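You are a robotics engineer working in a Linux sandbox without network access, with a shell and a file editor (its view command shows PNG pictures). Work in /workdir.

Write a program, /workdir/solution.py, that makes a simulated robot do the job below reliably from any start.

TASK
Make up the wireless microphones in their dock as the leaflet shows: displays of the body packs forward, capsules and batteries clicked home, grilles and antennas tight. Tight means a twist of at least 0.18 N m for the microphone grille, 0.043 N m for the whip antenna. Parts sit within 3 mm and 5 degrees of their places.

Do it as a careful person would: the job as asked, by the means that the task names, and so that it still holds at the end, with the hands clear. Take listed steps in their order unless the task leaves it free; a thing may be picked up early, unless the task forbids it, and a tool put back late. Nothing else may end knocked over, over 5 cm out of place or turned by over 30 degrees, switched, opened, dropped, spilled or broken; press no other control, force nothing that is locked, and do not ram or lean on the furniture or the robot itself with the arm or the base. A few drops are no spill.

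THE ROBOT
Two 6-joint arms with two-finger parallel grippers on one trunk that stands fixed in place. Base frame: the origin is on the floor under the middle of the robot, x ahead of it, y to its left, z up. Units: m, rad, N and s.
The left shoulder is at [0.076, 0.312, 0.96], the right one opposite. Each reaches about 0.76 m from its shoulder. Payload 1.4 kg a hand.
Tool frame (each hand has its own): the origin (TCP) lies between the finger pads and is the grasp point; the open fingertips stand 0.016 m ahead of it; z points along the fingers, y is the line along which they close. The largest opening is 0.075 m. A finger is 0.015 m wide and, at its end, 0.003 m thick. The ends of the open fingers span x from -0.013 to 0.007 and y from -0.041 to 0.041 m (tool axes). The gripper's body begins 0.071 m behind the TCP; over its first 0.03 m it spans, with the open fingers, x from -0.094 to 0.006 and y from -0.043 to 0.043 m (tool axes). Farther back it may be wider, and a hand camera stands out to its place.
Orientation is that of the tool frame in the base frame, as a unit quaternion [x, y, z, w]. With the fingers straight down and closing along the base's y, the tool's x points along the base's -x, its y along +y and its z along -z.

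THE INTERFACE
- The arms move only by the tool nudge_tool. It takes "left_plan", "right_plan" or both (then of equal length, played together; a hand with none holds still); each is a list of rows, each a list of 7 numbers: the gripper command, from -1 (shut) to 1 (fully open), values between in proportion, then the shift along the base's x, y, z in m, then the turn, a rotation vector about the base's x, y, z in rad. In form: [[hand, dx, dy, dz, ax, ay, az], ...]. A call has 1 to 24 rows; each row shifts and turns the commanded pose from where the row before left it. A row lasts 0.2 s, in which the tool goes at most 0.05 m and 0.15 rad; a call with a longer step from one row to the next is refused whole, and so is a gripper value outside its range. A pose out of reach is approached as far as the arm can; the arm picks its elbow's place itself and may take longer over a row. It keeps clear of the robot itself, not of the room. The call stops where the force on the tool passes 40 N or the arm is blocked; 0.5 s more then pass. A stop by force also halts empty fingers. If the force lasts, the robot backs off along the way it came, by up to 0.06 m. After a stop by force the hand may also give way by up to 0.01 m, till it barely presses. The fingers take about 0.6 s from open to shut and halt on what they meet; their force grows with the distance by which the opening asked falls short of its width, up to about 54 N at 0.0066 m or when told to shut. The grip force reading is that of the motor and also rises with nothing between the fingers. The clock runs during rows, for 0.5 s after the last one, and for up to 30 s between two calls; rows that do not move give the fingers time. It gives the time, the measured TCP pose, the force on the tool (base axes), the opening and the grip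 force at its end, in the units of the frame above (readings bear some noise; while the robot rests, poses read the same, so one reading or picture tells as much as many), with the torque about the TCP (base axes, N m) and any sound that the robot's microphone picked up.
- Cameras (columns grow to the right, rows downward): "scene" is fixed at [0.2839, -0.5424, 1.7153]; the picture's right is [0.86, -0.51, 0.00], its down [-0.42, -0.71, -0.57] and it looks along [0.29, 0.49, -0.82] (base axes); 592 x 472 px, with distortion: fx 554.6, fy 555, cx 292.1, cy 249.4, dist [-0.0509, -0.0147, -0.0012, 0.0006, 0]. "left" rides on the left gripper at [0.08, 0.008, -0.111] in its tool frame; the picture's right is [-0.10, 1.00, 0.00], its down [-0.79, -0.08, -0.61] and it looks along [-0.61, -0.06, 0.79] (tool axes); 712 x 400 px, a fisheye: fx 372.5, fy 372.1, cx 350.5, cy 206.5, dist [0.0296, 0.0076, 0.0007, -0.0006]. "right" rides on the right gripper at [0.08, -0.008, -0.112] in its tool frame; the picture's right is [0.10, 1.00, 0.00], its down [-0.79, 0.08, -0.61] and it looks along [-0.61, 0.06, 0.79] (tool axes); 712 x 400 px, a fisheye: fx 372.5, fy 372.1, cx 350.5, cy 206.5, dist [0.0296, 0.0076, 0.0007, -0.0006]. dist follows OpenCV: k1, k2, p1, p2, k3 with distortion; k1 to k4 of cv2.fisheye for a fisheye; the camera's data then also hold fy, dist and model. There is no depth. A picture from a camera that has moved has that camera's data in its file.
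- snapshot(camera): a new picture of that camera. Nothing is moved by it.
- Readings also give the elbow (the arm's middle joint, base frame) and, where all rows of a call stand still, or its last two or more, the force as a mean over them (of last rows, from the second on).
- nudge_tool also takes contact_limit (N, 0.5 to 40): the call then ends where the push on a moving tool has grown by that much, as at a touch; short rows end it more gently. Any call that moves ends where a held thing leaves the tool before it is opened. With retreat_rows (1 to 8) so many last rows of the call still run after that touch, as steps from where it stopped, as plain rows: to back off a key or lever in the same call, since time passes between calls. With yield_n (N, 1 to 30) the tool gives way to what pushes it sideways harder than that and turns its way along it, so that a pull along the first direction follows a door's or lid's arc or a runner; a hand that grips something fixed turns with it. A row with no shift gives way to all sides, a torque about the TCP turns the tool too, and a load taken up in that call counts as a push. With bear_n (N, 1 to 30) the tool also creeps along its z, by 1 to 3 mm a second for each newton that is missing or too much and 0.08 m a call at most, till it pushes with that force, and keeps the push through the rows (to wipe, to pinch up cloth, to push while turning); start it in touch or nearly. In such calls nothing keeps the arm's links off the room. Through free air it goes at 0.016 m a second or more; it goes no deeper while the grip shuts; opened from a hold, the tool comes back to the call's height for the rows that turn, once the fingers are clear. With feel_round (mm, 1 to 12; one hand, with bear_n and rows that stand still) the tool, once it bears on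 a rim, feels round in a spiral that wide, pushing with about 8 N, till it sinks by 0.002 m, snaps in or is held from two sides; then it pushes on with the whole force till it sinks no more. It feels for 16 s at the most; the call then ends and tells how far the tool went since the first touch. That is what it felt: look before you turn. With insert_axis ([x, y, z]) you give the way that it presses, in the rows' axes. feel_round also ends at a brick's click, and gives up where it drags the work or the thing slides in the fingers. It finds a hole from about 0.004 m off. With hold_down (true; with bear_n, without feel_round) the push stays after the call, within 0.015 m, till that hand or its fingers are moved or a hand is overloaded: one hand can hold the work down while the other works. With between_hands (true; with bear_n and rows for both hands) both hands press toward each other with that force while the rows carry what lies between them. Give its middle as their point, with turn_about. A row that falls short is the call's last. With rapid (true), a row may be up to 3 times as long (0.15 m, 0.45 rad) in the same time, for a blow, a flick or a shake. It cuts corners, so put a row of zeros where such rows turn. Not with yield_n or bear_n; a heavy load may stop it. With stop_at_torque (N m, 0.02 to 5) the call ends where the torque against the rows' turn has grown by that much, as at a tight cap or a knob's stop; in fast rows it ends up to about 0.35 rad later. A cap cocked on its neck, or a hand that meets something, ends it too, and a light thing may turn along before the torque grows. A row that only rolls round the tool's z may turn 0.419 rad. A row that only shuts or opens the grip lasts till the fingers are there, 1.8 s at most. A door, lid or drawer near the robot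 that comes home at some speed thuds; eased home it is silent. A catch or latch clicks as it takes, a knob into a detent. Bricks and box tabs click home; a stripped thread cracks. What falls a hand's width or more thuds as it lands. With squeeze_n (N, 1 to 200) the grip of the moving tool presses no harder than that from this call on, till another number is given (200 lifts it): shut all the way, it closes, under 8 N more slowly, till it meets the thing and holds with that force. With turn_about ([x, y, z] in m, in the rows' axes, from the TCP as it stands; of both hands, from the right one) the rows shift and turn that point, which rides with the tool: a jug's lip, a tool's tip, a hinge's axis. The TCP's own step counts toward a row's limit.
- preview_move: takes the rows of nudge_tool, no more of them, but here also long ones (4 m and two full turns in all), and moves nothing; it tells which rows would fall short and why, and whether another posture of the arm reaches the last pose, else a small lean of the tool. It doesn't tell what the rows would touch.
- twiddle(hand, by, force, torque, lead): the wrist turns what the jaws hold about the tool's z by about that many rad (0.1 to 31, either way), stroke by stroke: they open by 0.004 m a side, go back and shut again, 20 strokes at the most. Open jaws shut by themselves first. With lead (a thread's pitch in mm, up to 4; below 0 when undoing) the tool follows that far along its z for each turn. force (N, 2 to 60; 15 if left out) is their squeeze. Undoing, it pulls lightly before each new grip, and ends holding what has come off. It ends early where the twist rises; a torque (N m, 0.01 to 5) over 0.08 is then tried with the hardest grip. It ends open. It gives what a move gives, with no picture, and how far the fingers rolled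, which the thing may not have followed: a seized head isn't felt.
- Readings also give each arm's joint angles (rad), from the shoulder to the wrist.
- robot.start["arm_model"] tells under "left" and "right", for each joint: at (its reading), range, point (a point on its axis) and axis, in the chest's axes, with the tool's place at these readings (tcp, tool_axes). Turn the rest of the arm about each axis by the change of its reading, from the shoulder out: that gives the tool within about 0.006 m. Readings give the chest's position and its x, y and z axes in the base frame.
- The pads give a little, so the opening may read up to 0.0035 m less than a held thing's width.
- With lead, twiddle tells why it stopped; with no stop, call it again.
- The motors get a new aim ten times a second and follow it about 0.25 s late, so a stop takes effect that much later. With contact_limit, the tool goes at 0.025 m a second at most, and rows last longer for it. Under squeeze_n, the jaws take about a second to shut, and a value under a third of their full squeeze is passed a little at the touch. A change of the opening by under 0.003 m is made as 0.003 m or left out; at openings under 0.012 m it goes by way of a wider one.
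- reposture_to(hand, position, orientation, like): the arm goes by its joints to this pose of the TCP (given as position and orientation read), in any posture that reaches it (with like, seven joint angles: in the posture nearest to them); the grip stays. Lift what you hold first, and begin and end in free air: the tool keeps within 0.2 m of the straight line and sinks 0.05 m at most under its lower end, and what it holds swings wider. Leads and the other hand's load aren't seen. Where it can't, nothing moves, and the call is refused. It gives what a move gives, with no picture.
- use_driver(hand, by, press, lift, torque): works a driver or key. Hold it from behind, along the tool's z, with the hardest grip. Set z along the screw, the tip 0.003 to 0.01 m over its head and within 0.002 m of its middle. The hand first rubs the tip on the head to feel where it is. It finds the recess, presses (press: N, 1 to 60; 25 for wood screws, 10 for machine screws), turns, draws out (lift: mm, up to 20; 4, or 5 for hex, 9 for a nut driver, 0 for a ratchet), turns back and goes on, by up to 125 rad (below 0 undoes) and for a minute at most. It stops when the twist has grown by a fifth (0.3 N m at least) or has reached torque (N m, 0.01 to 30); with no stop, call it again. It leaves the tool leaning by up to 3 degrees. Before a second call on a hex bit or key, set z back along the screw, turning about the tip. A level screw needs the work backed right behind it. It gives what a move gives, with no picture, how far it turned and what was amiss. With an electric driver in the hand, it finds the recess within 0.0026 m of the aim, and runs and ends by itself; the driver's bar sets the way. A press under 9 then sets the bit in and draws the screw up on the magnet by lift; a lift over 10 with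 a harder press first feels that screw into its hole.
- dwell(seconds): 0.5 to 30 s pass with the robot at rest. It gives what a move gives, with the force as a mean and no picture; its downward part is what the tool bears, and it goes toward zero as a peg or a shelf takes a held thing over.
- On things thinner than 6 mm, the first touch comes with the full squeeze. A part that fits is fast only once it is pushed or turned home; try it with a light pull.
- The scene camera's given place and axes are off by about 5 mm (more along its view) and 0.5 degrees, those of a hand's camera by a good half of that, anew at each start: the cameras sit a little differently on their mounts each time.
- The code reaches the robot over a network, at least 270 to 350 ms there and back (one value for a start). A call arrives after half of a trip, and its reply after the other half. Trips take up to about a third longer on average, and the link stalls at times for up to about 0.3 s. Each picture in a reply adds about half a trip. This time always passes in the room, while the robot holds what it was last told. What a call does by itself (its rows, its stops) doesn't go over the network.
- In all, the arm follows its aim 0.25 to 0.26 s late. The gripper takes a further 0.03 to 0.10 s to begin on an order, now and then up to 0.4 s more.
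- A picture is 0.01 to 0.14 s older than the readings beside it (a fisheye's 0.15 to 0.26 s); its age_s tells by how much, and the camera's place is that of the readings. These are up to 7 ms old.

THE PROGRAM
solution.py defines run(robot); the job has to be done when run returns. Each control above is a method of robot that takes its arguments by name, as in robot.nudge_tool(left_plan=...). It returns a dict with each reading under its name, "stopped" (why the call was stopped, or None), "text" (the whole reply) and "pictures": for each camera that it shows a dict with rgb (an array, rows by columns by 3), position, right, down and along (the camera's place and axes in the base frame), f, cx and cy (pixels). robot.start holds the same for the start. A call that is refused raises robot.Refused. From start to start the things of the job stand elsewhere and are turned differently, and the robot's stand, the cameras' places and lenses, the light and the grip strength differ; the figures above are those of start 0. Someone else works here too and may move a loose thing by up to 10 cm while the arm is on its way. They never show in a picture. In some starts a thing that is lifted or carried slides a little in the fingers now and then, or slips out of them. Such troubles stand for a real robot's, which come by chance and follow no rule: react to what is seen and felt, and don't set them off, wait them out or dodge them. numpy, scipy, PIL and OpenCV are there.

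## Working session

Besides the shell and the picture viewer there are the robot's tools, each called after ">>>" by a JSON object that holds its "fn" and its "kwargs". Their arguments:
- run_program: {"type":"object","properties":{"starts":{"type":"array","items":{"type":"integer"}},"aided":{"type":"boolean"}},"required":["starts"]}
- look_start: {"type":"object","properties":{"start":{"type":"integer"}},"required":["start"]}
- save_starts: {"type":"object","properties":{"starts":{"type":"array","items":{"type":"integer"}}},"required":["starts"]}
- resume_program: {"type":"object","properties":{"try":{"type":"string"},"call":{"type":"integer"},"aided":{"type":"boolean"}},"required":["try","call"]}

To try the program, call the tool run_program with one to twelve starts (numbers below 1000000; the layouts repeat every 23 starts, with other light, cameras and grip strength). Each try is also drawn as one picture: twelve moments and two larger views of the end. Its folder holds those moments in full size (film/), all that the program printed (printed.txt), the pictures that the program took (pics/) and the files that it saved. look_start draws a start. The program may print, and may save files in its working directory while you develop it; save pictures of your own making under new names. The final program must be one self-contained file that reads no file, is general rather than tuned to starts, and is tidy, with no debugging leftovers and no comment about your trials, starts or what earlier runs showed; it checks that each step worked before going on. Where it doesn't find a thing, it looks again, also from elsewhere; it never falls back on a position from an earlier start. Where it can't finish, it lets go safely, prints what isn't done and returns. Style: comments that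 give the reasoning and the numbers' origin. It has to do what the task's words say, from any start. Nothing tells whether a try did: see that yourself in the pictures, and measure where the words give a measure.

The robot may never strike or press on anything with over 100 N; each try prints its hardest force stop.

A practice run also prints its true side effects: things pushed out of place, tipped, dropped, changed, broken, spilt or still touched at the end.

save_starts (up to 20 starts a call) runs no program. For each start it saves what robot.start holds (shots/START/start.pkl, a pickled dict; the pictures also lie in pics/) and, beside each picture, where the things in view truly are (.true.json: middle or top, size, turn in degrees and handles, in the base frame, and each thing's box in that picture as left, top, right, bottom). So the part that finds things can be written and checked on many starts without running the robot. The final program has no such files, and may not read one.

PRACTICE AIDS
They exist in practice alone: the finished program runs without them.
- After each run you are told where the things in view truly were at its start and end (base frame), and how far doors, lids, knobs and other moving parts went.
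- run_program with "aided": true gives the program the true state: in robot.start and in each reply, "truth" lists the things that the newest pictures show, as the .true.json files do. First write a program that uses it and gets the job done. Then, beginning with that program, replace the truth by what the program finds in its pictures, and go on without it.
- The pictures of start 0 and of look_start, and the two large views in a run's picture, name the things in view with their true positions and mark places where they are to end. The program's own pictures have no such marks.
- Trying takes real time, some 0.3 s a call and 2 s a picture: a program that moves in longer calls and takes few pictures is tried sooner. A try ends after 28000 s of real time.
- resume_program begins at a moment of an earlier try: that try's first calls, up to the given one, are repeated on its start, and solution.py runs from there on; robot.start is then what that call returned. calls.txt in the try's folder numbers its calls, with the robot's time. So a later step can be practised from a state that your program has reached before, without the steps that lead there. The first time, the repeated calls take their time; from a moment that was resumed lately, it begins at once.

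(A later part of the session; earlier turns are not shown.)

View /workdir/view/b.png

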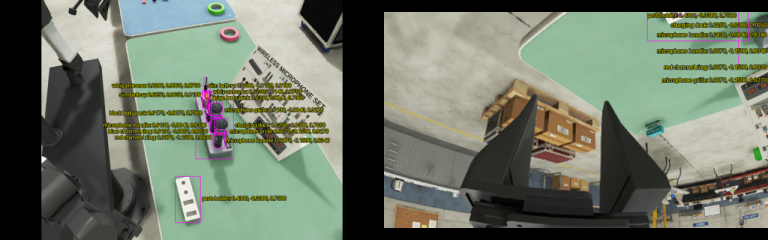

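```bash
cd /workdir && cat > dev/seg.sh <<'E'
#!/bin/sh
# dev/seg.sh RUN 'pattern' before after [nth] : squeezed log lines round a match
f=$(ls -d /workdir/runs/$1*/dbg.txt | tail -1); n=$(grep -n -- "$2" $f | sed -n "${5:-1}p" | cut -d: -f1)
sed -n "$((n-$3)),$((n+$4))p" $f | sed -E 's/ +/ /g; s/\[ /[/g; s/ [0-9.]+s / /' | cut -c1-${W:-150}
E
chmod +x dev/seg.sh; dev/seg.sh 047_start99 "== CH3 battery" 0 11; echo; dev/seg.sh 047_start99 "surprise" 4 1; dev/seg.sh 047_start99 "surprise" 5 0 2; echo;  dev/seg.sh 047_start104 "== CH2 handle" 0 50 | grep -v "^ look [0-9]* .[0-9]*. [a-z]* $" | head -16
```

```text
== CH3 battery t=2555
 legs [('right', 20, 17, 2.9, 2.3), ('right', 90, 5, 1.7, 2.4)]
 look 228 [1465] right poor:dock 248/0.49, red ring 81/0.25 -battery ~dock
CH3 battery: the battery is not where it was thought to be
 look 229 [1468] scene poor:black pack 9/0.37, grille 16/0.56, grille 12/0.38 +battery
== CH3 battery t=2578
 look 230 [1471] right ~dock
 legs [('right', 20, 17, 2.2, 2.3), ('right', 90, 5, 1.7, 2.4)]
 look 231 [1475] right poor:dock 245/0.56 -battery ~dock
CH3 battery: the battery is not where it was thought to be
 look 232 [1478] scene poor:black pack 9/0.37, grille 12/0.39 +battery
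== CH3 battery t=2611

 legs [('left', 80, 3, 0.4, 1.2)]
 look 17 [70] left 
 look 18 [73] left 
 look 19 [81] left 
 [85] surprise [5.6 -0.9 18.7 -25.8 -31.3 2.8] q [-69.2 105.9 115.1 -43.3 -6.1 3. ] F [-9.3 6.7 0.1]
CH1 handle: the left arm did not get where it was sent
 creep 1.1 to go 14.4 [0.9 -1. -0. -5.1 -4.5 -5.9] handle(605 -159 899 y-137 t4)
 creep 1.1 to go 6.8 [1.3 -0.1 -0. -5.2 -4.2 -5.9] handle(605 -159 906 y-137 t4)
 creep 1.2 to go -2.4 [0.8 -0.1 -0. -5. -3.9 -5.9] handle(605 -158 915 y-137 t4)
 look 21 [99] scene poor:beige pack 41/0.54 
== CH1 handle t=159
 [103] surprise [6. -4.7 16.5 -27.2 -25.5 6.5] q [-68.2 104.8 117.5 -45.4 -6.8 3.6] F [-4.7 3.4 -0.3]

== CH2 handle t=182
 legs [('left', 120, 3, 0.5, 1.6), ('left', 90, 5, 1.6, 1.5)]
 look 32 [137] left poor:dock 214/0.58 
 legs [('left', 90, 5, 0.4, 1.9)]
 look 37 [154] right poor:dock 304/0.50 ~dock
 look 38 [155] left poor:handle 33/0.26 
 look 39 [162] right poor:dock 279/0.49, handle 175/0.30 
 register 50 of 70, 1 of 1, doubt 8
 look 40 [163] left poor:handle 69/0.26 
 look 41 [165] right poor:dock 281/0.47, handle 176/0.28 
 look 42 [166] left poor:handle 63/0.36 
 hop [0. 0.] lined up [1.6 -2.2 9. -8.3 5. 4.4] handle(619 -161 880 y-112 t1)
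 set in [0.3 -1.5 -1.8 -3.3 7.7 7. ] handle(618 -160 870 y-112 t1)
 register 119 of 158, 1 of 2, doubt 7
 look 43 [173] left poor:handle 66/0.40 
 look 44 [177] right poor:dock 276/0.49, handle 172/0.30 
```

```bash
cd /workdir && cat > dev/t34.py <<'E'
# python3 dev/t34.py RUN name looks.. : estimated and true pose of a thing at these looks
import pickle,numpy as np,sys,glob
d0=sorted(glob.glob(f'/workdir/runs/{sys.argv[1]}*'))[-1]
for k in map(int,sys.argv[3:]):
    d=pickle.load(open(f'{d0}/ov/{k:03d}.pkl','rb'))
    print(k,d['side'],[((T[:3,3]*1e3).round().astype(int).tolist(),round(np.degrees(np.arctan2(T[1,0],T[0,0])))) for n,T in d['bodies'] if n==sys.argv[2]],[(t['centre'],t['yaw']) for t in d['truth'] or [] if sys.argv[2].split()[-1] in t['name']])
E
python3 dev/t34.py 047_start104 dock 36 37 39; python3 dev/t34.py 047_start99 dock 227 228 229 230 231; python3 dev/t34.py 047_start99 battery 227 229 230; python3 - <<'E'
import cv2,numpy as np
a=[cv2.resize(cv2.imread(f'/workdir/runs/047_start{s}/ov/{k:03d}.jpg'),None,fx=.45,fy=.45,interpolation=cv2.INTER_AREA) for s,k in ((104,37),(99,231))]
cv2.imwrite('/workdir/view/a.png',np.hstack(a))
E
```

```text
36 left [([631, -156, 742], 99)] [([0.63, -0.16, 0.765], 98.0)]
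37 right [([620, -110, 742], 98)] [([0.63, -0.16, 0.765], 98.0)]
39 right [([619, -110, 742], 98)] [([0.63, -0.16, 0.765], 98.0)]
227 left [([631, -37, 741], 85)] [([0.625, -0.038, 0.765], 85.0)]
228 right [([626, -47, 741], 84)] [([0.625, -0.038, 0.765], 85.0)]
229 scene [([627, -46, 741], 84)] [([0.625, -0.038, 0.765], 85.0)]
230 right [([631, -39, 741], 85)] [([0.625, -0.038, 0.765], 85.0)]
231 right [([627, -47, 742], 84)] [([0.625, -0.038, 0.765], 85.0)]
227 left [([628, -249, 748], -11), ([490, -286, 742], -59)] [([0.483, -0.287, 0.773], -59.0), ([0.616, -0.28, 0.749], -12.0)]
229 scene [([489, -286, 742], -59), ([630, -249, 749], -12)] [([0.483, -0.287, 0.773], -59.0), ([0.616, -0.28, 0.749], -12.0)]
230 right [([489, -287, 742], -59), ([628, -250, 749], -12)] [([0.483, -0.287, 0.773], -59.0), ([0.616, -0.28, 0.749], -12.0)]
```

View /workdir/view/a.png

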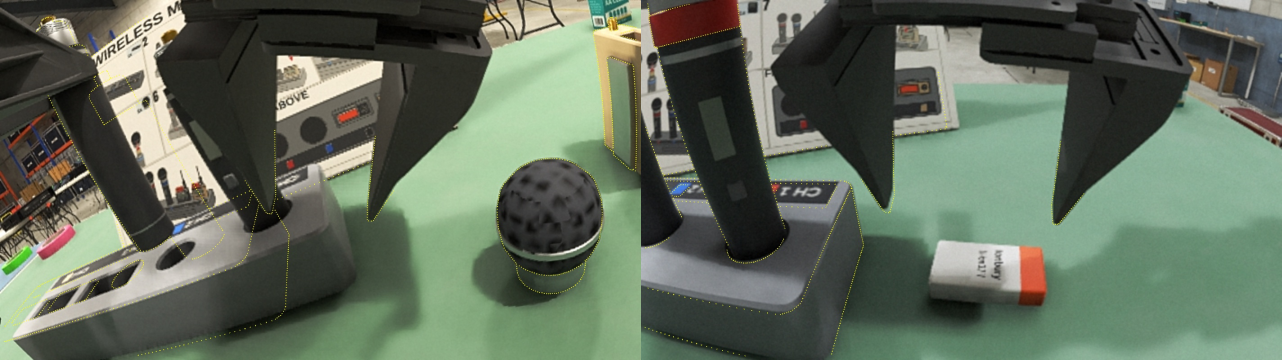

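```bash
cd /workdir && cat > dev/t35.py <<'E'
# python3 dev/t35.py RUN look [src dir] : replay a run up to a look and save the world before it to /tmp/w_RUN_look.pkl; then show that look with the present source
from offline import *
import re,os,builtins
G=load(); globals().update(G); run,want=sys.argv[1],int(sys.argv[2]); d=sorted(glob.glob(f'runs/{run}*'))[-1]
start,log=read_log(d); call=next(n for n,name,kw,r,k in log if name=='snapshot' and k==want); side=next(kw['camera'] for n,name,kw,r,k in log if n==call)
if not os.path.exists(f'{d}/ck{call-1}.pkl'):
    n=max(k for f in glob.glob(d+'/ck*.pkl') for k in [int(re.search(r'ck(\d+)',f)[1])] if k<call and f'CHECKPOINT {k}\n' in open(d+'/dbg.txt').read())
    robot=Spy(Tape(run,n)); job=restore(robot,run,n); G['print']=lambda *a,**k:0; ck=G['checkpoint']; G['checkpoint']=lambda *a:0; look=World.look
    def lk(w,arm=None):
        if robot.n==call-1: raise SystemExit
        return look(w,arm)
    World.look=lk
    try: job.work()
    except SystemExit as e: assert robot.n==call-1,e
    G['LIVE']=True; os.chdir(d); ck(robot,job); os.chdir('/workdir'); G['LIVE']=False; World.look=look
G['print']=builtins.print; robot=Spy(Tape(run,call-1)); job=restore(robot,run,call-1); w=job.world; fit=Sight.fit
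def f2(s,*a):
    r=fit(s,*a); builtins.print('fit',{f.shape.name:'%.0f/%.2f'%v for f,v in r.items() if v[0]>3}); return r
Sight.fit=f2; forget=Sight.forget; find=Sight.find
def f3(s,canvas,*a): s.c=canvas; return find(s,canvas,*a)
def f4(s,t): builtins.print('forget',t.name,{k:round(float(v[0]),2) for k,v in s.c.rate(t.shape,t.T[None])._asdict().items()}); forget(s,t)
Sight.find,Sight.forget=f3,f4; LOOKS[0]=want-1; G['look_logged'](w,next((a for a in w.arms if a.side==side),None))
E
export OPENBLAS_NUM_THREADS=1 PYTHONPATH=$PYTHONPATH:dev; python3 dev/t35.py 047_start99 228 2>&1 | tail -6 | cut -c1-260;  python3 dev/t35.py 047_start104 37 2>&1 | tail -6 | cut -c1-260; sed -n 13,47p src/c_vision2.py; sed -n 131,160p src/c_vision2.py
```

```text
fit {'leaflet': '46/0.76', 'dock': '248/0.49', 'battery': '117/0.26', 'handle': '150/0.70', 'red ring': '81/0.25', 'finger': '48/0.73'}
forget battery {'evidence': 1254.6, 'size': 5030.77, 'shown': 1.0, 'match': 0.54, 'bare': 0.18}
fit {}
   look 228 [1465] right 2.9s poor:dock 248/0.49, red ring 81/0.25 -battery ~dock
fit {'dock': '326/0.71', 'handle': '138/0.81', 'grille': '132/0.81', 'beige pack': '126/0.74', 'leaflet': '32/1.00', 'finger': '40/0.30'}
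fit {'dock': '304/0.50'}
   look 37 [154] right 2.5s poor:dock 304/0.50 ~dock
def tint(rgb):
    """Two hues and a brightness, on log scales: a shadow changes only the last."""
    c = np.log(np.asarray(rgb, np.float32) + 10)
    return np.stack([c[..., 0] - c[..., 1], c[..., 2] - c[..., 1], c.mean(-1)], -1)


def hue_miss(tints, hue, least, most):
    """The squared distance of seen hues from one that may be washed out or deepened by these factors."""
    r, b = tints[..., 0], tints[..., 1]
    deep = np.clip((r * hue[..., 0] + b * hue[..., 1]) / (hue[..., 0] ** 2 + hue[..., 1] ** 2 + 1e-9), least, most)
    return (r - deep * hue[..., 0]) ** 2 + (b - deep * hue[..., 1]) ** 2


def misfit(tints, expected):
    """How badly seen tints fit expected ones, in squared spreads. The spreads are those of the parts in many pictures."""
    light = tints[..., 2] - expected[..., 2]
    # The hue of a dark thing is little more than the light's cast and the camera's grain.
    spread = 0.06 + 0.06 * np.hypot(expected[..., 0], expected[..., 1]) + 0.1 * np.maximum(4.5 - expected[..., 2], 0)
    return (hue_miss(tints, expected, 0.6, 1.35) / spread ** 2
            + ((light + 0.15) / 0.45) ** 2 + (np.maximum(np.abs(light + 0.15) - 0.6, 0) / 0.25) ** 2)


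def table_in(view):
    """The picture's tints, brought to the usual exposure, and how badly each fits the table.

    The table's own hue is taken from the picture, since a bright exposure washes it out.
    """
    tints, usual = tint(view.smooth), tint(TABLE_COLOUR)
    green = tints[(tints[..., 0] < -0.1) & (tints[..., 1] < -0.05) & (tints[..., 2] > 4.2)]
    own = np.median(green[::7], 0) if len(green) > 0.03 * view.size.prod() else usual
    tints[..., 2] += usual[2] - own[2]
    shade = np.maximum(np.abs(usual[2] - tints[..., 2] - 0.25) - 0.5, 0)
    return tints, hue_miss(tints, own, 0.85, 1.5) / 0.027 ** 2 + (shade / 0.1) ** 2


    def gain(self, at, own, mottled=False):
        """The evidence in each pixel for a thing that has this misfit there. For a mottled one, any strange pixel counts."""
        so_far = self.misfit[at]
        return np.maximum((so_far - own) / UNEXPLAINED, np.where(so_far < UNEXPLAINED, -0.8, 0.6 * mottled - 0.3))

    def dabs(self, shape, poses, count):
        """For a stack of poses: the swatches' places, the area in pixels that each shows, their distances and tints.

        Faces seen at a slant count for less than their area, since blur mixes them with their surroundings.
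        """
        points, normals, areas, tints = (a[:count] for a in swatches(shape))
        points, normals = place(poses, points), normals @ poses[:, :3, :3].swapaxes(1, 2)
        sight = self.view.eye - points
        distance, facing = np.sqrt(np.einsum('pnd,pnd->pn', sight, sight)), np.einsum('pnd,pnd->pn', normals, sight)
        return points, np.maximum(facing, 0) ** 2 * areas / count * self.view.focal.prod() / distance ** 4, distance, tints

    def rate(self, shape, poses, count=400):
        points, area, distance, tints = self.dabs(shape, poses, count)
        at, in_picture = self.under(self.view.project(points))
        shown = area * (in_picture & (distance < self.depth[at]))
        own, table, size = misfit(self.tints[at], tints), self.table[at], shown.sum(1) + 1e-6
        return Rating(np.sum(shown * self.gain(at, own, shape.mottled), 1), size, size / (area.sum(1) + 1e-5),
                      np.sum(shown * (own < np.minimum(table, UNEXPLAINED)), 1) / size,
                      np.sum(shown * (table < np.minimum(own, 4)), 1) / size)

    def stands_free(self, shape, T):
        """The share of a body's surroundings that is accounted for: it is low where the body is part of a larger one."""
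        at = self.covered(shape, T)[0]
        around = self.grown(at, 5) & ~self.grown(at, 2)
        return np.mean(np.where(self.depth[around] == 0, 0.5, self.misfit[around] < UNEXPLAINED)) if around.any() else 0
```

```bash
cd /workdir && cat > /tmp/e3.py <<'E'
import sys; sys.path.insert(0,'dev')
from ed import *
D,S,P,K,H,J=('src/%s.py'%n for n in 'd_arm e_sight f_plan g_skills h_fitting i_job'.split())
edit(S,("""        if not self.register(canvas, camera, things):
            return {}
        seen = self.fit(view, camera, things + self.fingers.get(arm, []))
        self.chart(canvas)
""","""        seen = self.align(canvas, camera, things)
        if seen is None:
            return {}
        self.chart(canvas)
"""),
('''    def pin(self, view''','''    def align(self, canvas, camera, things):
        """Fit the estimate to a picture; gives None if that can't be used.

        Where most edges are missed, the hand may be farther from its readings than was allowed for. That is tried too.
        """
        estimate, arm, trials = self.estimate, camera.parent, []
        x, cov = estimate.x, estimate.cov
        for doubt in (0, 1, 2) if arm else (0,):
            estimate.x, estimate.cov = x.copy(), cov.copy()
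            canvas.view.T = camera.T
            if doubt:
                estimate.loosen(arm.play, doubt * spread_of(2.5, 0.8))
            usable = self.register(canvas, camera, things)
            seen = self.fit(canvas.view, camera, things + self.fingers.get(arm, [])) if usable else None
            length, share = np.array([(20, 0.7 * usable)] + [seen[t] for t in things if usable and not t.rides_on(arm or camera)]).T
            trials.append((np.average(share, weights=length) - 0.08 * bool(doubt), seen, estimate.x, estimate.cov))
            if trials[-1][0] > 0.6:
                break
        _, seen, estimate.x, estimate.cov = max(trials, key=lambda trial: trial[0])
        if len(trials) > 1: print('   align', np.array([t[0] for t in trials]) * 100, estimate.x[arm.play] * 1e3)  # DEV
        canvas.view.T = camera.T
        return seen

    def pin(self, view'''),
('''    def polish(self, canvas, thing, offers):
        """Of these offers, turned and slid, the one whose edges and colours agree best: (pose, parent) or None."""''',
'''    def polish(self, canvas, thing, offers):
        """Of these offers, turned and slid, the one whose edges and colours agree best: (pose, parent) or None.

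        The pose that the thing has had so far competes too, and has to be clearly beaten.
        """'''),
("        # Long edges agree however far","        if thing in self.things:\n            attempt(1.1 * offers[0][1], thing.T, thing.parent)\n        # Long edges agree however far"),
("and (seen[t][1] < 0.6 or view.grain(t.middle) < 0.85 * t.grain)]","and (seen[t][1] < 0.6 or max(view.grain(t.middle), 0.008 * t.shape.radius) < 0.85 * t.grain)]"))
edit(D,("self.estimate.reset(self.weight, [0.6 * newtons], newtons)","self.estimate.reset(self.weight, [0.4 * newtons], newtons)"),
("elif np.linalg.norm(surprise[:3]) > 0.018 or","elif np.linalg.norm(surprise[:3]) > (0.028 if self.load else 0.018) or"),
("# Friction explains a third of that at most:","# Friction, and a load's unknown weight, explain a third of that at most:"))
edit(K,("arm.lag.carry(0.6)","arm.lag.carry(WEIGHTS.get(thing.shape, 0.3))"),
("FULL_SQUEEZE = 200\n","FULL_SQUEEZE = 200\nWEIGHTS = {HANDLE: 1.4, BLACK_PACK: 0.8, BEIGE_PACK: 0.8}  # newtons, from the arm's sag; the rest weigh about 0.3\n"),
("        arm.load = None\n","        print('   weight', arm.load and arm.load.name, arm.lag.estimate.x[arm.lag.weight])  # DEV\n        arm.load = None\n"))
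E
python3 /tmp/e3.py; python3 dev/lint.py; export OPENBLAS_NUM_THREADS=1 PYTHONPATH=$PYTHONPATH:dev; python3 dev/t35.py 047_start99 228 2>&1 | tail -8 | cut -c1-200;  python3 dev/t35.py 047_start104 37 2>&1 | tail -3 | cut -c1-200; dev/seg.sh 047_start97 "did not come tight" 10 0 | grep stroke | cut -c1-175 | sed 's/stroke sq 200//' | sed -n '1p;3p;6p'; dev/seg.sh 047_start97 "== CH2 grille" 8 0 | grep "stroke sq 200"; dev/seg.sh 047_start97 "== CH1 capsule" 0 90 | grep "hop\|set in\|seen\|legs" | cut -c1-105 | head -14
```

```text
fit {'leaflet': '46/0.76', 'dock': '248/0.49', 'battery': '117/0.26', 'handle': '150/0.70', 'red ring': '81/0.25', 'finger': '48/0.73'}
   register 196 of 281, 3 of 4, doubt 8
fit {'leaflet': '48/0.98', 'dock': '241/0.55', 'battery': '120/0.33', 'handle': '114/0.73', 'red ring': '66/0.88', 'finger': '48/0.75'}
   register 207 of 298, 3 of 4, doubt 16
fit {'leaflet': '50/0.94', 'dock': '242/0.56', 'battery': '121/0.87', 'handle': '114/0.72', 'red ring': '73/0.88', 'finger': '48/0.73'}
   align [51.6 55.5 65.7] [ -4.9  11.4   7.1  -8.5   2.1 -15.8]
fit {}
   look 228 [1465] right 4.7s poor:dock 242/0.56 
fit {'dock': '326/0.71', 'handle': '138/0.81', 'grille': '132/0.81', 'beige pack': '126/0.74', 'leaflet': '32/1.00', 'finger': '40/0.30'}
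fit {}
   look 37 [154] right 1.7s  
  [0.3 -7. -8. ] twist 0.14 end 0.07 give [1.6 -11.7] miss [1.5 -8.1 -5.7 0.5 13.9 -13.6] grille(581 -45 928 y-45 t4) handle(580 -38 834 
  [0.3 -7. -8. ] twist 0.11 end 0.44 give [2.4 -15.5] miss [1.4 -3.1 -5.3 -8.4 19.6 22.5] grille(582 -44 927 y117 t4) handle(581 -38 834 
  [0.3 -9. -10.3] twist 0.13 end 0.42 give [1.5 -12.2] miss [2. -5.8 -5. -32.5 18.4 24.3] grille(582 -42 927 y-174 t3) handle(581 -37 834
 stroke sq 200 [0.3 -9. -10.3] twist 0.45 end 0.54 give [2.6 -12.3] miss [4.7 -7.3 -4.6 -27.2 7.4 12.8] grille(583 -45 927 y-24 t4) handle(582 -39 834
 stroke sq 200 [0.3 -9. -10.3] twist 0.45 end 0.54 give [1.6 -13.6] miss [3.2 -7.6 -6. -18.7 11.8 12.1] grille(582 -47 927 y-114 t4) handle(581 -40 83
 legs [('right', -165, 7, 0.4, 1.6), ('right', 75, 2, 1.7, 1.5)]
 legs [('right', 75, 2, 0.5, 1.5)]
 hop [0. 0.] lined up [0.9 -0. 7.7 3.7 -2.6 0.8] capsul(581 -30 937 y-107 t0)
 set in [2.6 0.8 -1. 5.1 4.9 -0.6] capsul(583 -30 928 y-107 t1)
 hop [0. 0.] lined up [1.8 0.6 5.3 -42.6 14.8 4.1] capsul(582 -30 934 y-110 t3)
 set in [2.8 0.8 -0.9 -44.8 26.4 3.1] capsul(583 -30 928 y-110 t3)
 hop [1.1 0. ] lined up [1. -0.5 5.3 16.1 -3.6 -6.9] capsul(582 -30 934 y-110 t0)
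 set in [2.9 0.3 -0.8 15.7 -2. -6.6] capsul(584 -29 928 y-110 t0)
 hop [-0.5 1. ] lined up [0.6 0.9 5.3 19.5 -4.9 6.6] capsul(581 -30 935 y-110 t1)
 set in [2. 1.8 -1.3 25.7 0.5 6.5] capsul(582 -29 929 y-109 t2)
 hop [-0.6 -1. ] lined up [-0.1 -0.1 6.6 12.4 3.5 1.6] capsul(580 -31 935 y-110 t1)
 set in [2.2 0.4 -1. 10.9 11.8 0.1] capsul(582 -30 928 y-110 t1)
 hop [0.6 1. ] lined up [1.7 0.7 7.5 15.3 -5.5 -18.2] capsul(581 -30 936 y-110 t2)
 set in [1.2 0.9 -1.1 16.5 3.6 -16.3] capsul(581 -30 928 y-110 t2)
```

```bash
cd /workdir && python3 - <<'E'
import sys; sys.path.insert(0,'dev')
from ed import *
S,H,J='src/e_sight.py','src/h_fitting.py','src/i_job.py'
edit(S,('''    def rides_on(self, frame):''','''    def jolt(self, share):
        """A push on a part may have shifted all that it sits on."""
        self.shake(share)
        if isinstance(self.parent, Thing):
            self.parent.jolt(share)

    def rides_on(self, frame):'''))
edit(H,("                seat.base.shake(1)\n","                seat.base.jolt(1)\n"),
("            arm.allow_for_strain()\n            self.check_load(arm)","            arm.allow_for_strain()\n            seat.base.shake(1)\n            self.check_load(arm)"),
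("        thing.loosen(0.3 * thing.slide)\n","        thing.loosen(0.3 * thing.slide)\n        seat.base.jolt(0.7)\n"),
("        thing.loosen(spread_of((0, 0, 2), 0))\n","        thing.loosen(spread_of((0, 0, 2), 0))\n        thing.jolt(1)\n"))
edit(J,("        seat.part.loosen(spread_of((0, 0, 1), 0))\n","        seat.part.loosen(spread_of((0, 0, 1), 0))\n        seat.base.jolt(2.5)\n"))
E
cat > dev/gap.py <<'E'
# python3 dev/gap.py L.. : parts that can't be picked where they lie, and seats with no grasp
from dry import *
stub()
def why(w,st):
    a,v,g=np.nonzero(np.isfinite(st.cost)); n=len(a); 
    if not n: return 'unreachable'
    if np.isfinite(st.check().cost.min()): return None
    best=(-1,)
    for i in range(2):
        arm=w.arms[i]; m=a==i
        if not m.any(): continue
        r=np.array([w.room(arm,st.q[i,s,v[m],g[m]],st.grasps.width[g[m]]+st.gap,instead={st.thing:wh},low=True,partner=(arm.partner.home,WIDEST)) for s,wh in enumerate((st.T,st.T,None))])
        k=r.min(0).argmax(); s=r[:,k].argmin(); q=st.q[i,s,v[m][k],g[m][k]][None]; o=st.grasps.width[g[m][k]]+st.gap
        if r[s,k]>best[0]:
            who=max([None]+w.things,key=lambda t:w.room(arm,q,o,instead={st.thing:(st.T,st.T,None)[s],t:None},low=True)[0])
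            best=(r[s,k],arm.side,'tilt %.0f'%(np.arccos(-arm.tool(q[0])[2,2])/DEG),'stop',int(s),who.name if who else 'self' if w.self_room(arm,q,o,(arm.partner.home,WIDEST))[0]<=r[s,k]+1e-6 else 'table')
    return '%d reach, room %.0f %s'%(n,best[0]*1e3,' '.join(map(str,best[1:])))
if __name__=='__main__':
  for L in map(int,sys.argv[1:]):
    job,w=surveyed(L); S.w=w; out=[]
    for seat in job.seats[1:]:
        ts=sorted(job.loose(seat),key=lambda t:np.linalg.norm(t.middle-seat.at(0)[:3,3])); ys=[why(w,Station(w,t,t.T,.03,RELEASE_GAP)) for t in ts]
        if all(ys): out.append('%s at %s r%.0f: %s'%(seat.name,(ts[0].middle*1e3).round(),reach_to(ts[0].middle)*1e3,ys[0]))
        t=next((t for t,y in zip(ts,ys) if not y),ts[0]); gs=[why(w,s) for s in seat.stations(t)]
        if all(gs): out.append('SEAT %s: %s'%(seat.name,gs[-1]))
        seat_it(w,seat,t)
    d=job.dock.part.T
    if out: print('L%d dock'%L,(d[:2,3]*1e3).round(),'%.0f'%(np.arctan2(d[1,0],d[0,0])/DEG),*out,sep=' | ')
E
export PYTHONPATH=$PYTHONPATH:dev; (python3 dev/gap.py 0 2 3 4 & python3 dev/gap.py 10 11 15 20; wait) 2>&1 | grep -v register | sed -E 's/ +/ /g'; sed -n '/^JOINT_LOW/,/^JOINT_HIGH/p;/^BASE/p;/UPPER_ARM/p' src/a_geometry.py | head -6
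```

```text
L2 dock | [596. 61.] | -90 | CH1 red ring at [724. 12. 748.] r724: 213 reach, room -66 left tilt 60 stop 0 table
L3 dock | [642. 120.] | 86 | CH2 capsule at [ 637. -119. 752.] r605: 20 reach, room -18 right tilt 45 stop 0 beige pack
L4 dock | [562. 291.] | 9 | SEAT CH3 black pack: 22 reach, room -24 left tilt 20 stop 0 grille | SEAT CH4 beige pack: 20 reach, room -24 left tilt 45 stop 1 grille | SEAT CH3 battery: 22 reach, room -11 left tilt 20 stop 0 grille | SEAT CH4 battery: 20 reach, room -30 left tilt 70 stop 2 handle
L10 dock | [618. -58.] | -78 | SEAT CH3 black pack: 64 reach, room -5 right tilt 55 stop 0 grille
L11 dock | [601. -55.] | -98 | CH4 battery at [ 643. -444. 749.] r601: 28 reach, room 0 right tilt 30 stop 0 table
L15 dock | [ 439. -155.] | -146 | CH2 blue ring at [ 210. -268. 748.] r153: 1047 reach, room -15 right tilt 30 stop 0 black pack | CH2 capsule at [206. -61. 752.] r280: 289 reach, room -13 left tilt 30 stop 0 self | CH2 grille at [ 203. -423. 770.] r189: 497 reach, room -1 right tilt 45 stop 0 holder
L20 dock | [581. 122.] | -58 | CH2 capsule at [182. 93. 755.] r240: 2988 reach, room -15 right tilt 45 stop 0 table | CH4 battery at [ 739. -277. 749.] r679: 29 reach, room -105 right tilt 65 stop 0 table
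BASE = {'left': np.array([0.06, 0.3, 0.96]), 'right': np.array([0.06, -0.3, 0.96])}
SHOULDER_OUT, UPPER_ARM, FOREARM, WRIST_LINK = 0.02, 0.264, 0.2522, 0.0738
JOINT_LOW = np.array([-2.5, -1.536, ELBOW_BEND, -1.536, -1.536, -2.059])
JOINT_HIGH = np.array([2.5, 2.059, 3.054, 1.536, 1.536, 2.059])
    cos = (r * r + z * z - UPPER_ARM ** 2 - FOREARM ** 2) / (2 * UPPER_ARM * FOREARM)
    shoulder = np.arctan2(r, z) - np.arctan2(FOREARM * np.sin(bend), UPPER_ARM + FOREARM * np.cos(bend))
```

```bash
cd /workdir && sed -n 1,22p src/a_geometry.py | grep -n "import"; sed -n '/def hang_on/,/def rates/p' src/c_vision.py; grep -n "def leaning" -A4 src/a_geometry.py; grep -n "^POCKETS\|^SOCKETS\|^ROUND" src/b_shapes.py
cat > src/h_making_way.py <<'E'


# ----------------------------------------------------------------------------
# Making way, where no grasp brings a part to its seat
# ----------------------------------------------------------------------------
FINGERTIP = np.array([1.5, 0, 16.5]) * MM
SKEWS, SKEW_GAP = np.array([-45, -30, -15, 15, 30, 45]) * DEG, 26 * MM


def trailed(thing, hitch, pull):
    """The poses of a thing, from first to last, while a point of it is pulled along. It swings behind that point as a trailer does."""
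    poses, inertia = [thing.T], (0.75 * thing.shape.radius) ** 2
    for k in range(8):
        at = hitch + pull * k / 8
        lever = (at - place(poses[-1], thing.shape.centre)) * [1, 1, 0]
        poses.append(shift(at + pull / 8) @ rot_z(np.cross(lever, pull / 8)[2] / (inertia + lever @ lever)) @ shift(-at) @ poses[-1])
    return np.array(poses)


class Mover(Fitter):
    def relocate(self, thing, places):
        """Put a loose thing at one of these places, if need be by a grasp that isn't square to it. Gives whether it could be taken."""
        for options in ({}, {'gap': RELEASE_GAP}, {'gap': SKEW_GAP, 'skews': SKEWS}):
            start = Station(self.world, thing, thing.T, **options).check()
            cost = start.best() + start.grasps.cost
            if cost.min() < NO:
                a, g = np.unravel_index(cost.argmin(), cost.shape)
                print('  relocate', thing.name, options, cost.min())  # DEV
                self.pick(self.world.arms[a], thing, start, g)
                self.set_aside(self.world.arms[a], places)
                return True
        return False

    def blockers(self, thing, seat):
        """The fewest loose parts without which a thing could be brought to its seat."""
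        def works_without(parts):
            with self.world.supposing(dict.fromkeys(parts)):
                return self.plan(thing, seat)

        def distance(part):
            return min(np.linalg.norm(part.middle - spot) for spot in (thing.middle, seat.at(0)[:3, 3]))

        parts = [t for t in self.world.things if t.loose and t.shape in GRASPS and t is not thing and distance(t) < 0.3]
        if not works_without(parts):
            return []
        # An antenna stands poorly outside its holder, so it is moved only if it must be.
        for part in sorted(parts, key=lambda part: (part.shape is not ANTENNA, -distance(part))):
            if len(parts) > 1 and works_without(set(parts) - {part}):
                parts.remove(part)
        return parts

    def hooks(self, thing):
        """Ways to set the shut fingertips into a hollow of a thing or behind it, as (arm, tool pose, hitch), the best first.

        Rolled on its side, the hand keeps its camera off the table and so reaches farther than for a grasp.
        """
        world, found = self.world, []
        top = place(thing.T, thing.shape.skin)[:, 2].max()
        hitches = place(thing.T, [(*xy, 0) for xy in POCKETS]) if thing.shape is DOCK else [thing.middle]
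        beyonds = np.array([0, 7]) if thing.shape in HOLLOW else np.arange(15, 70, 6)
        for arm, hitch in product(world.arms, hitches):
            outward = np.arctan2(*(hitch - BASE[arm.side])[1::-1])
            for heading in outward + np.arange(-60, 61, 20) * DEG:
                tilt, roll, beyond, depth = (a.ravel() for a in np.meshgrid(
                    np.r_[0:50:15, 50:74:3] * DEG, np.array([-90, -60, 0, 60, 90]) * DEG, beyonds * MM, np.array([4, 6, 9, 15]) * MM))
                tools = (shift(*hitch[:2], top) @ rot_z(heading) @ shift(beyond, 0, -depth) @ leaning(0, tilt)
                         @ rot_z(roll) @ shift(-FINGERTIP))
                q = arm.joints(tools)
                cost = strain(q) - 200 * depth + 20 * beyond + tilt
                usable = np.nonzero(np.isfinite(cost))[0]
                if len(usable):
                    cost[usable[world.room(arm, q[usable], 0, low=True, partner=(arm.partner.home, WIDEST)) < 0]] = NO
                found += [(cost.min(), arm, tools[cost.argmin()], hitch)] * int(cost.min() < NO)
        return [hook[1:] for hook in sorted(found, key=lambda hook: hook[0])]

    def plan_drag(self, thing, outlook, lengths):
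        """The best (arm, tool pose, pull, the thing's last pose) of the shortest that make `outlook()` finite, or None."""
        world, hooks = self.world, self.hooks(thing)
        others = [(t.shape, t.T) for t in world.things if t.root is not thing]
        table = CELLS[world.bare][:, :2]

        def hand_is_clear(arm, tool, pull, poses):
            for share, T in zip(np.linspace(0, 1, 5), poses[::2]):
                q = arm.joints(shift(share * pull + np.outer([0, 0.03], UP)) @ tool)
                with world.supposing({thing: T}):
                    if strain(q).max() == NO or world.room(
                            arm, q, 0, instead={thing: None}, low=True, partner=(arm.partner.home, WIDEST)).min() < 0:
                        return False
            return True

        for length in lengths:
            plans = []
            for angle, hitch in product(np.arange(0, 360, 15) * DEG, np.unique([hook[2] for hook in hooks], axis=0)):
                pull = length * rot_z(angle)[:3, 0]
                poses = trailed(thing, hitch, pull)
                room = nearest(place(poses, thing.shape.skin), np.zeros(len(thing.shape.skin)), others)
                if room.min() < min(room[0] - MM, 0.008) or not inside(table, place(poses[-1:], thing.shape.centre)[:, :2], 0.05).all():
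                    continue
                # A solid thing follows only when the fingers draw it toward the wrist.
                hook = next(((arm, tool) for arm, tool, at in hooks if np.array_equal(at, hitch)
                             and (thing.shape in HOLLOW or angle_between(-pull, tool[:3, 2] * [1, 1, 0]) < 20 * DEG)
                             and hand_is_clear(arm, tool, pull, poses)), None)
                with world.supposing({thing: poses[-1]}):
                    plans += [(outlook(), *hook, pull, poses[-1])] if hook else []
            best = min(plans, key=lambda plan: plan[0], default=[NO])
            print('  drag', thing.name, len(hooks), length, np.array([plan[0] for plan in plans]))  # DEV
            if best[0] < NO:
                return best[1:]
        return None

    def drag(self, thing, outlook, lengths):
        """Slide a thing over the table to where `outlook()` is least. Gives whether there was a way to."""
        plan = self.plan_drag(thing, outlook, lengths)
        if plan is None:
            return False
        arm, tool, pull, end = plan
        hook, travel = inverse(thing.T) @ tool, end @ inverse(thing.T)
        print('  drag', arm.side, 'tilt %.0f' % (np.arccos(-tool[2, 2]) / DEG), 'roll %.0f' % (arm.joints(tool)[5] / DEG), place(tool, FINGERTIP) * 1e3, pull * 1e3, gap(end, thing.T) * 1e3, tr(self.world, thing))  # DEV
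        self.park(arm.partner)
        arm.shut(10)
        self.travel(arm, arm.joints(shift(0, 0, 0.03) @ tool))
        for lift in (0.02, 0.012):
            self.expect(arm, thing)
            tool = shift(place(thing.T, place(hook, FINGERTIP)) - place(tool, FINGERTIP)) @ tool
            arm.go(shift(0, 0, lift) @ tool, within=1.5 * MM, point=FINGERTIP)
        # The soft arm would ride up over the thing and lag behind its aim, so it bears down and ahead.
        force = 4 * (unit(pull) - UP) if thing.shape is DOCK else -1.2 * UP
        shares = np.r_[0, 0, np.linspace(0, 1, int(np.linalg.norm(pull) / 0.008)), 1]
        tools, firmness = shift(np.outer(shares, pull)) @ tool, np.r_[0, 0.5, np.ones(len(shares) - 4), 0.5, 0]
        thing.origin, thing.grain = thing.origin @ inverse(thing.T) @ travel @ thing.T, np.inf
        thing.shake(10)
        arm.follow(arm.joints(tools), speed=0.2, free=False, push=[(k * force, place(T, FINGERTIP)) for k, T in zip(firmness, tools)])
        print('   dragged', gap(arm.T, tools[-1]) * 1e3)  # DEV
        self.relax(arm)
        self.withdraw(arm, shift(0, 0, 0.035) @ arm.T)
        arm.open_to(0.03)
        self.clear_up(thing)
        print('   now', gap(thing.T, end) * 1e3, tr(self.world, thing))  # DEV
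        return True

    def make_way(self, things, seat):
        """Move a part that stands in the way, else one of the things itself, to a better place. Gives whether anything was done."""
        world = self.world

        def grasp_cost(thing):
            return min(Station(world, thing, thing.T, **options).check().cost.min() + toll
                       for options, toll in (({}, 0), ({'gap': SKEW_GAP, 'skews': SKEWS}, 2)))

        for thing in things:
            for part in self.blockers(thing, seat):
                self.clear_up(part)
                spots = np.array([thing.middle, seat.at(0)[:3, 3]])[:, :2]
                if self.relocate(part, [T for T in world.places(part) if np.linalg.norm(T[:2, 3] - spots, axis=1).min() > 0.22]):
                    return True
        return any(self.relocate(thing, [T for T in world.places(thing) if np.linalg.norm(T[:3, 3] - thing.middle) > 0.1])
                   or self.drag(thing, lambda: grasp_cost(thing), (0.08, 0.14, 0.2, 0.26)) for thing in things if thing.loose)
E
cat > /tmp/e4.py <<'E'
import sys; sys.path.insert(0,'dev')
from ed import *
A,B,D,S,W,P,K,H,J=('src/%s.py'%n for n in 'a_geometry b_shapes d_arm e_sight e_world f_plan g_skills h_fitting i_job'.split())
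edit(A,("from itertools import","from contextlib import contextmanager\nfrom itertools import"))
edit(B,("\nROUND = ","\nHOLLOW = (DOCK, RED_RING, BLUE_RING)\nROUND = "))
edit(W,("class World(Sight):\n",'''class World(Sight):
    @contextmanager
    def supposing(self, poses):
        """Reckon for a while as if these things had other poses or, for None, were away. Nothing done to things meanwhile lasts."""
        things, states = self.things, [dict(vars(thing)) for thing in self.things]
        self.things = [thing for thing in things if poses.get(thing, True) is not None]
        for thing in set(self.things) & set(poses):
            thing.move_to(poses[thing])
        try:
            yield
        finally:
            self.things = things
            for thing, state in zip(things, states):
                vars(thing).update(state)

'''))
edit(S,("    def shake(self, share):","    def move_to(self, T):\n        self.origin = self.origin @ inverse(self.T) @ T\n\n    def shake(self, share):"))
edit('src/h_making_way.py',("        thing.origin, thing.grain = thing.origin @ inverse(thing.T) @ travel @ thing.T, np.inf\n","        thing.move_to(travel @ thing.T)\n        thing.grain = np.inf\n"))
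edit(P,("toll=0.0, swing=0, pushing=False):","toll=0.0, swing=0, pushing=False, skews=(0,)):"),
("it should be able to bear down hard.\n","it should be able to bear down hard.\n    `skews` are the angles, seen from above, by which the jaws may be out of square with the part.\n"),
("        self.grasps, self.poses, self.checked = grasps or GRASPS[thing.shape], alike(thing.shape, T), False\n",
"""        self.grasps, self.checked, self.skewed = grasps or GRASPS[thing.shape], False, any(skews)
        middle, poses = shift(place(T, thing.shape.centre)), alike(thing.shape, T)
        self.poses = np.concatenate([middle @ rot_z(skew) @ inverse(middle) @ poses for skew in skews[:len(skews) if len(poses) < 3 else 1]])
        self.opening = np.minimum(self.grasps.width + gap, WIDEST)
"""),
("self.grasps.width[g[part]] + self.gap,","self.opening[g[part]],"),
("TILTS = np.r_[-165:0:15, 0:40:10, 40:80:5,","TILTS = np.r_[-165:0:15, 0:30:10, 30:80:5,"),
("((15, 0), (18, 0.3)), (DEEP, SHALLOW, TIP)),","((15, 0), (18, 0.3), (21, 1.0)), (DEEP, SHALLOW, TIP)),"),
("((30.8, 0.5),), (TIP, VERY_TIP), rot_x(np.pi / 2))","((30.8, 0.5),), (TIP, VERY_TIP, (4, 15, 2.0)), rot_x(np.pi / 2))"))
edit(K,("""    def grip(self, arm, thing, width, squeeze):
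        arm.shut(squeeze)
        if not -5 * MM < arm.width - width < 3 * MM:
            arm.open_to(width + RELEASE_GAP)""","""    def grip(self, arm, thing, width, squeeze, excess=3 * MM):
        arm.shut(squeeze)
        if not -5 * MM < arm.width - width < excess:
            arm.open_to(max(width, arm.width) + RELEASE_GAP)"""),
("""        thing.origin = thing.origin @ inverse(thing.T) @ start.pose_for(self.world.arms.index(arm), g)
""","""        as_it_lies = inverse(start.T) @ start.pose_for(self.world.arms.index(arm), g) @ grasp
"""),
("self.approach(arm, thing, grasp, width, start.gap)","self.approach(arm, thing, as_it_lies, width, start.gap)"),
("FITS[thing.shape].squeeze)\n","FITS[thing.shape].squeeze, start.gap if start.skewed else 3 * MM)\n"),
("""        # Closing centres the part and turns it square to the pads; the rest stays as it lay.
        miss = gap(inverse(arm.T) @ thing.T @ grasp, np.eye(4)) * [1, 0, 1, 0, 1, 0]
""","""        # Closing centres the part and, unless it jams by its corners, turns it square to the pads; the rest stays as it lay.
        miss = gap(inverse(arm.T) @ thing.T @ as_it_lies, np.eye(4)) * [1, 0, 1, 0, 1, 0]
        grasp = as_it_lies if arm.width > width + 3 * MM else grasp
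"""),
('''wanted=None):
        """Put the held thing down at the wanted pose or,''','''wanted=()):
        """Put the held thing down in one of the wanted poses or,'''),
("[([wanted], drop) for drop in (0, 2, 5) if wanted is not None]","[(wanted, drop) for drop in (0, 2, 5)]"),
("arms, stop = self.world.arms, None","arms, stop = self.world.arms, []"),
("and stop is None and","and not stop and"),
("end.T if len(legs) > 1 else None","[end.T] * (len(legs) > 1)"),
("""that can seat it. Gives that arm and the part's spin on the seat.""","""that can seat it. Gives that arm and the part's spin on the seat, or None."""),
("                raise Trouble('no grasp brings a %s to its place' % seat.shape.name)\n","                return None\n"))
edit(J,("class Job(Fitter):","class Job(Mover):"),
('''    def mount(self, seat):''','''    def outlook(self, seats):
        """The cost of the hardest of these seats if they are filled in turn, with no loose part in the way."""
        world, worst = self.world, 0
        spare = [t for t in world.things if t.seat is None and t.shape in FITS]
        with world.supposing(dict.fromkeys(spare)):
            for seat in seats:
                thing = next((t for t in spare if t.shape is seat.shape and t.seat is None), None)
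                if thing and seat.below.part and not seat.part and worst < NO:
                    worst = max(worst, next((cost for goal in seat.stations(thing) if (cost := goal.check().cost.min()) < NO), NO))
                    thing.seat, thing.parent = seat, seat.base
                    thing.move_to(seat.at(0))
                    world.things.append(thing)
        return worst

    def bring_within_reach(self, seat):
        """Slide the dock a little if this seat is out of the hands' reach. It is drawn by an empty pocket, so
        before a pack goes in, all later seats are thought of too."""
        later = self.seats[self.seats.index(seat):]
        for seats in ([later] if seat.shape in (BLACK_PACK, BEIGE_PACK) else []) + [[seat]]:
            if self.outlook(seats) < NO:
                return
            self.clear_hands(put_down=True)
            if self.drag(self.dock.part, lambda: self.outlook(seats), (0.04, 0.07, 0.1, 0.14)):
                break
        if self.outlook([seat]) == NO:
            raise Trouble('no hand reaches its place')

    def take_up(self, seat):
        """Get a loose part into a hand that can seat it. Gives that arm and the part's spin on the seat."""
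        for _ in range(4):
            loose = sorted(self.loose(seat), key=lambda t: np.linalg.norm(t.middle - seat.at(0)[:3, 3]))
            if not loose:
                raise Trouble('it is nowhere to be seen')
            self.bring_within_reach(seat)
            if taken := self.fetch(loose, seat):
                return taken
            if not self.make_way(loose, seat):
                break
        raise Trouble('no grasp brings it to its place')

    def mount(self, seat):'''),
("""        loose = sorted(self.loose(seat), key=lambda t: np.linalg.norm(t.middle - seat.at(0)[:3, 3]))
        if not loose:
            raise Trouble('it is nowhere to be seen')
        arm, spin = self.fetch(loose, seat)
""","""        arm, spin = self.take_up(seat)
"""))
E
python3 /tmp/e4.py; python3 dev/lint.py
sed -i "s/elif not s.startswith((' ','==','CHECK')) and s not in S.log: S.log.append(s)/elif (not s.startswith((' ','==','CHECK')) or s.startswith(('  relocate','  drag l','  drag rig'))) and s not in S.log: S.log.append(s[:24] if 'reloc' in s else s)/" dev/dry.py; W=900 timeout 570 dev/dryall.sh 2 4 20 15
```

```text
1:from collections import namedtuple
2:from functools import cache, cached_property
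3:from itertools import islice, product
5:import cv2
6:import numpy as np
7:from scipy.spatial import ConvexHull
8:from scipy.spatial.distance import cdist
9:from scipy.spatial.transform import Rotation
    def hang_on(self, parent, spread):
        """Change the parent and stay in place."""
        self.put(parent, inverse(parent.T) @ self.T if parent else self.T, spread)

    def loosen(self, spread, pivot=None):
        """Add doubt. Its turns go about `pivot` (in the parent's frame), else about the shape's middle."""
        if pivot is None:
            pivot = place(self.local, self.shape.centre if self.shape else np.zeros(3))
        self.estimate.loosen(self.slot, adjoint(np.eye(3), pivot - self.local[:3, 3]) * spread)

    @property
    def local(self):
        return moved(self.origin, self.estimate.x[self.slot])

    @property
    def T(self):
        return self.parent.T @ self.local if self.parent else self.local

    def rates(self):
156:def leaning(heading, tilt):
157-    """The tool with level jaws, tilted from straight down toward that heading."""
158-    return rot_z(heading) @ rot_y(-np.asarray(tilt)) @ DOWN
135:SOCKETS, POCKETS, DOCK_TOP = ((-122, 8), (-46, 8)), ((30, 8), (112, 8)), 46
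206:ROUND = (HANDLE, RED_RING, BLUE_RING, CAPSULE, GRILLE, ANTENNA)




L2 cpu 2 t 11 looks 2: CRASH lf.mount(seat)
L4 cpu 2 t 10 looks 2: CRASH lf.mount(seat)
L15 cpu 2 t 11 looks 2: CRASH lf.mount(seat)
L20 cpu 3 t 10 looks 2: CRASH lf.mount(seat)
TypeError: d_grip() takes 5 positional arguments but 6 were given
TypeError: d_grip() takes 5 positional arguments but 6 were given
TypeError: d_grip() takes 5 positional arguments but 6 were given
TypeError: d_grip() takes 5 positional arguments but 6 were given
  File "/tmp/all.py", line 2233, in pick
  File "/tmp/all.py", line 2233, in pick
  File "/tmp/all.py", line 2233, in pick
  File "/tmp/all.py", line 2233, in pick
  File "/tmp/all.py", line 2379, in fetch
  File "/tmp/all.py", line 2379, in fetch
  File "/tmp/all.py", line 2379, in fetch
  File "/tmp/all.py", line 2379, in fetch
  File "/tmp/all.py", line 2880, in take_up
  File "/tmp/all.py", line 2880, in take_up
  File "/tmp/all.py", line 2880, in take_up
  File "/tmp/all.py", line 2880, in take_up
  File "/tmp/all.py", line 2888, in mount
  File "/tmp/all.py", line 2888, in mount
  File "/tmp/all.py", line 2888, in mount
  File "/tmp/all.py", line 2888, in mount
    ~~~~~~~~~~^^^^^^
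    ~~~~~~~~~~^^^^^^
    ~~~~~~~~~~^^^^^^
    ~~~~~~~~~~^^^^^^
    ~~~~~~~~~^^^^^^^^^^^^^^^^^^^^^^^^^^
    ~~~~~~~~~^^^^^^^^^^^^^^^^^^^^^^^^^^
    ~~~~~~~~~^^^^^^^^^^^^^^^^^^^^^^^^^^
    ~~~~~~~~~^^^^^^^^^^^^^^^^^^^^^^^^^^
    ~~~~~~~~~^^^^^^^^^^^^^^^^^^^^^^^^^^^^^^^^^^^^^^^^^^^^^^^^^^^^^^^^^^^^^^^^^^^^^^^^^^^^^^^^^^^^^
    ~~~~~~~~~^^^^^^^^^^^^^^^^^^^^^^^^^^^^^^^^^^^^^^^^^^^^^^^^^^^^^^^^^^^^^^^^^^^^^^^^^^^^^^^^^^^^^
    ~~~~~~~~~^^^^^^^^^^^^^^^^^^^^^^^^^^^^^^^^^^^^^^^^^^^^^^^^^^^^^^^^^^^^^^^^^^^^^^^^^^^^^^^^^^^^^
    ~~~~~~~~~^^^^^^^^^^^^^^^^^^^^^^^^^^^^^^^^^^^^^^^^^^^^^^^^^^^^^^^^^^^^^^^^^^^^^^^^^^^^^^^^^^^^^
    arm, spin = self.take_up(seat)
    arm, spin = self.take_up(seat)
    arm, spin = self.take_up(seat)
    arm, spin = self.take_up(seat)
    if taken := self.fetch(loose, seat):
    if taken := self.fetch(loose, seat):
    if taken := self.fetch(loose, seat):
    if taken := self.fetch(loose, seat):
    self.grip(arm, thing, width, FITS[thing.shape].squeeze, start.gap if start.skewed else 3 * MM)
    self.grip(arm, thing, width, FITS[thing.shape].squeeze, start.gap if start.skewed else 3 * MM)
    self.grip(arm, thing, width, FITS[thing.shape].squeeze, start.gap if start.skewed else 3 * MM)
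    self.grip(arm, thing, width, FITS[thing.shape].squeeze, start.gap if start.skewed else 3 * MM)
    self.pick(arms[a], thing, start, g)
    self.pick(arms[a], thing, start, g)
    self.pick(arms[a], thing, start, g)
    self.pick(arms[a], thing, start, g)
                ~~~~~~~~~~~~^^^^^^
                ~~~~~~~~~~~~^^^^^^
                ~~~~~~~~~~~~^^^^^^
                ~~~~~~~~~~~~^^^^^^
                ~~~~~~~~~~^^^^^^^^^^^^^
                ~~~~~~~~~~^^^^^^^^^^^^^
                ~~~~~~~~~~^^^^^^^^^^^^^
                ~~~~~~~~~~^^^^^^^^^^^^^
```

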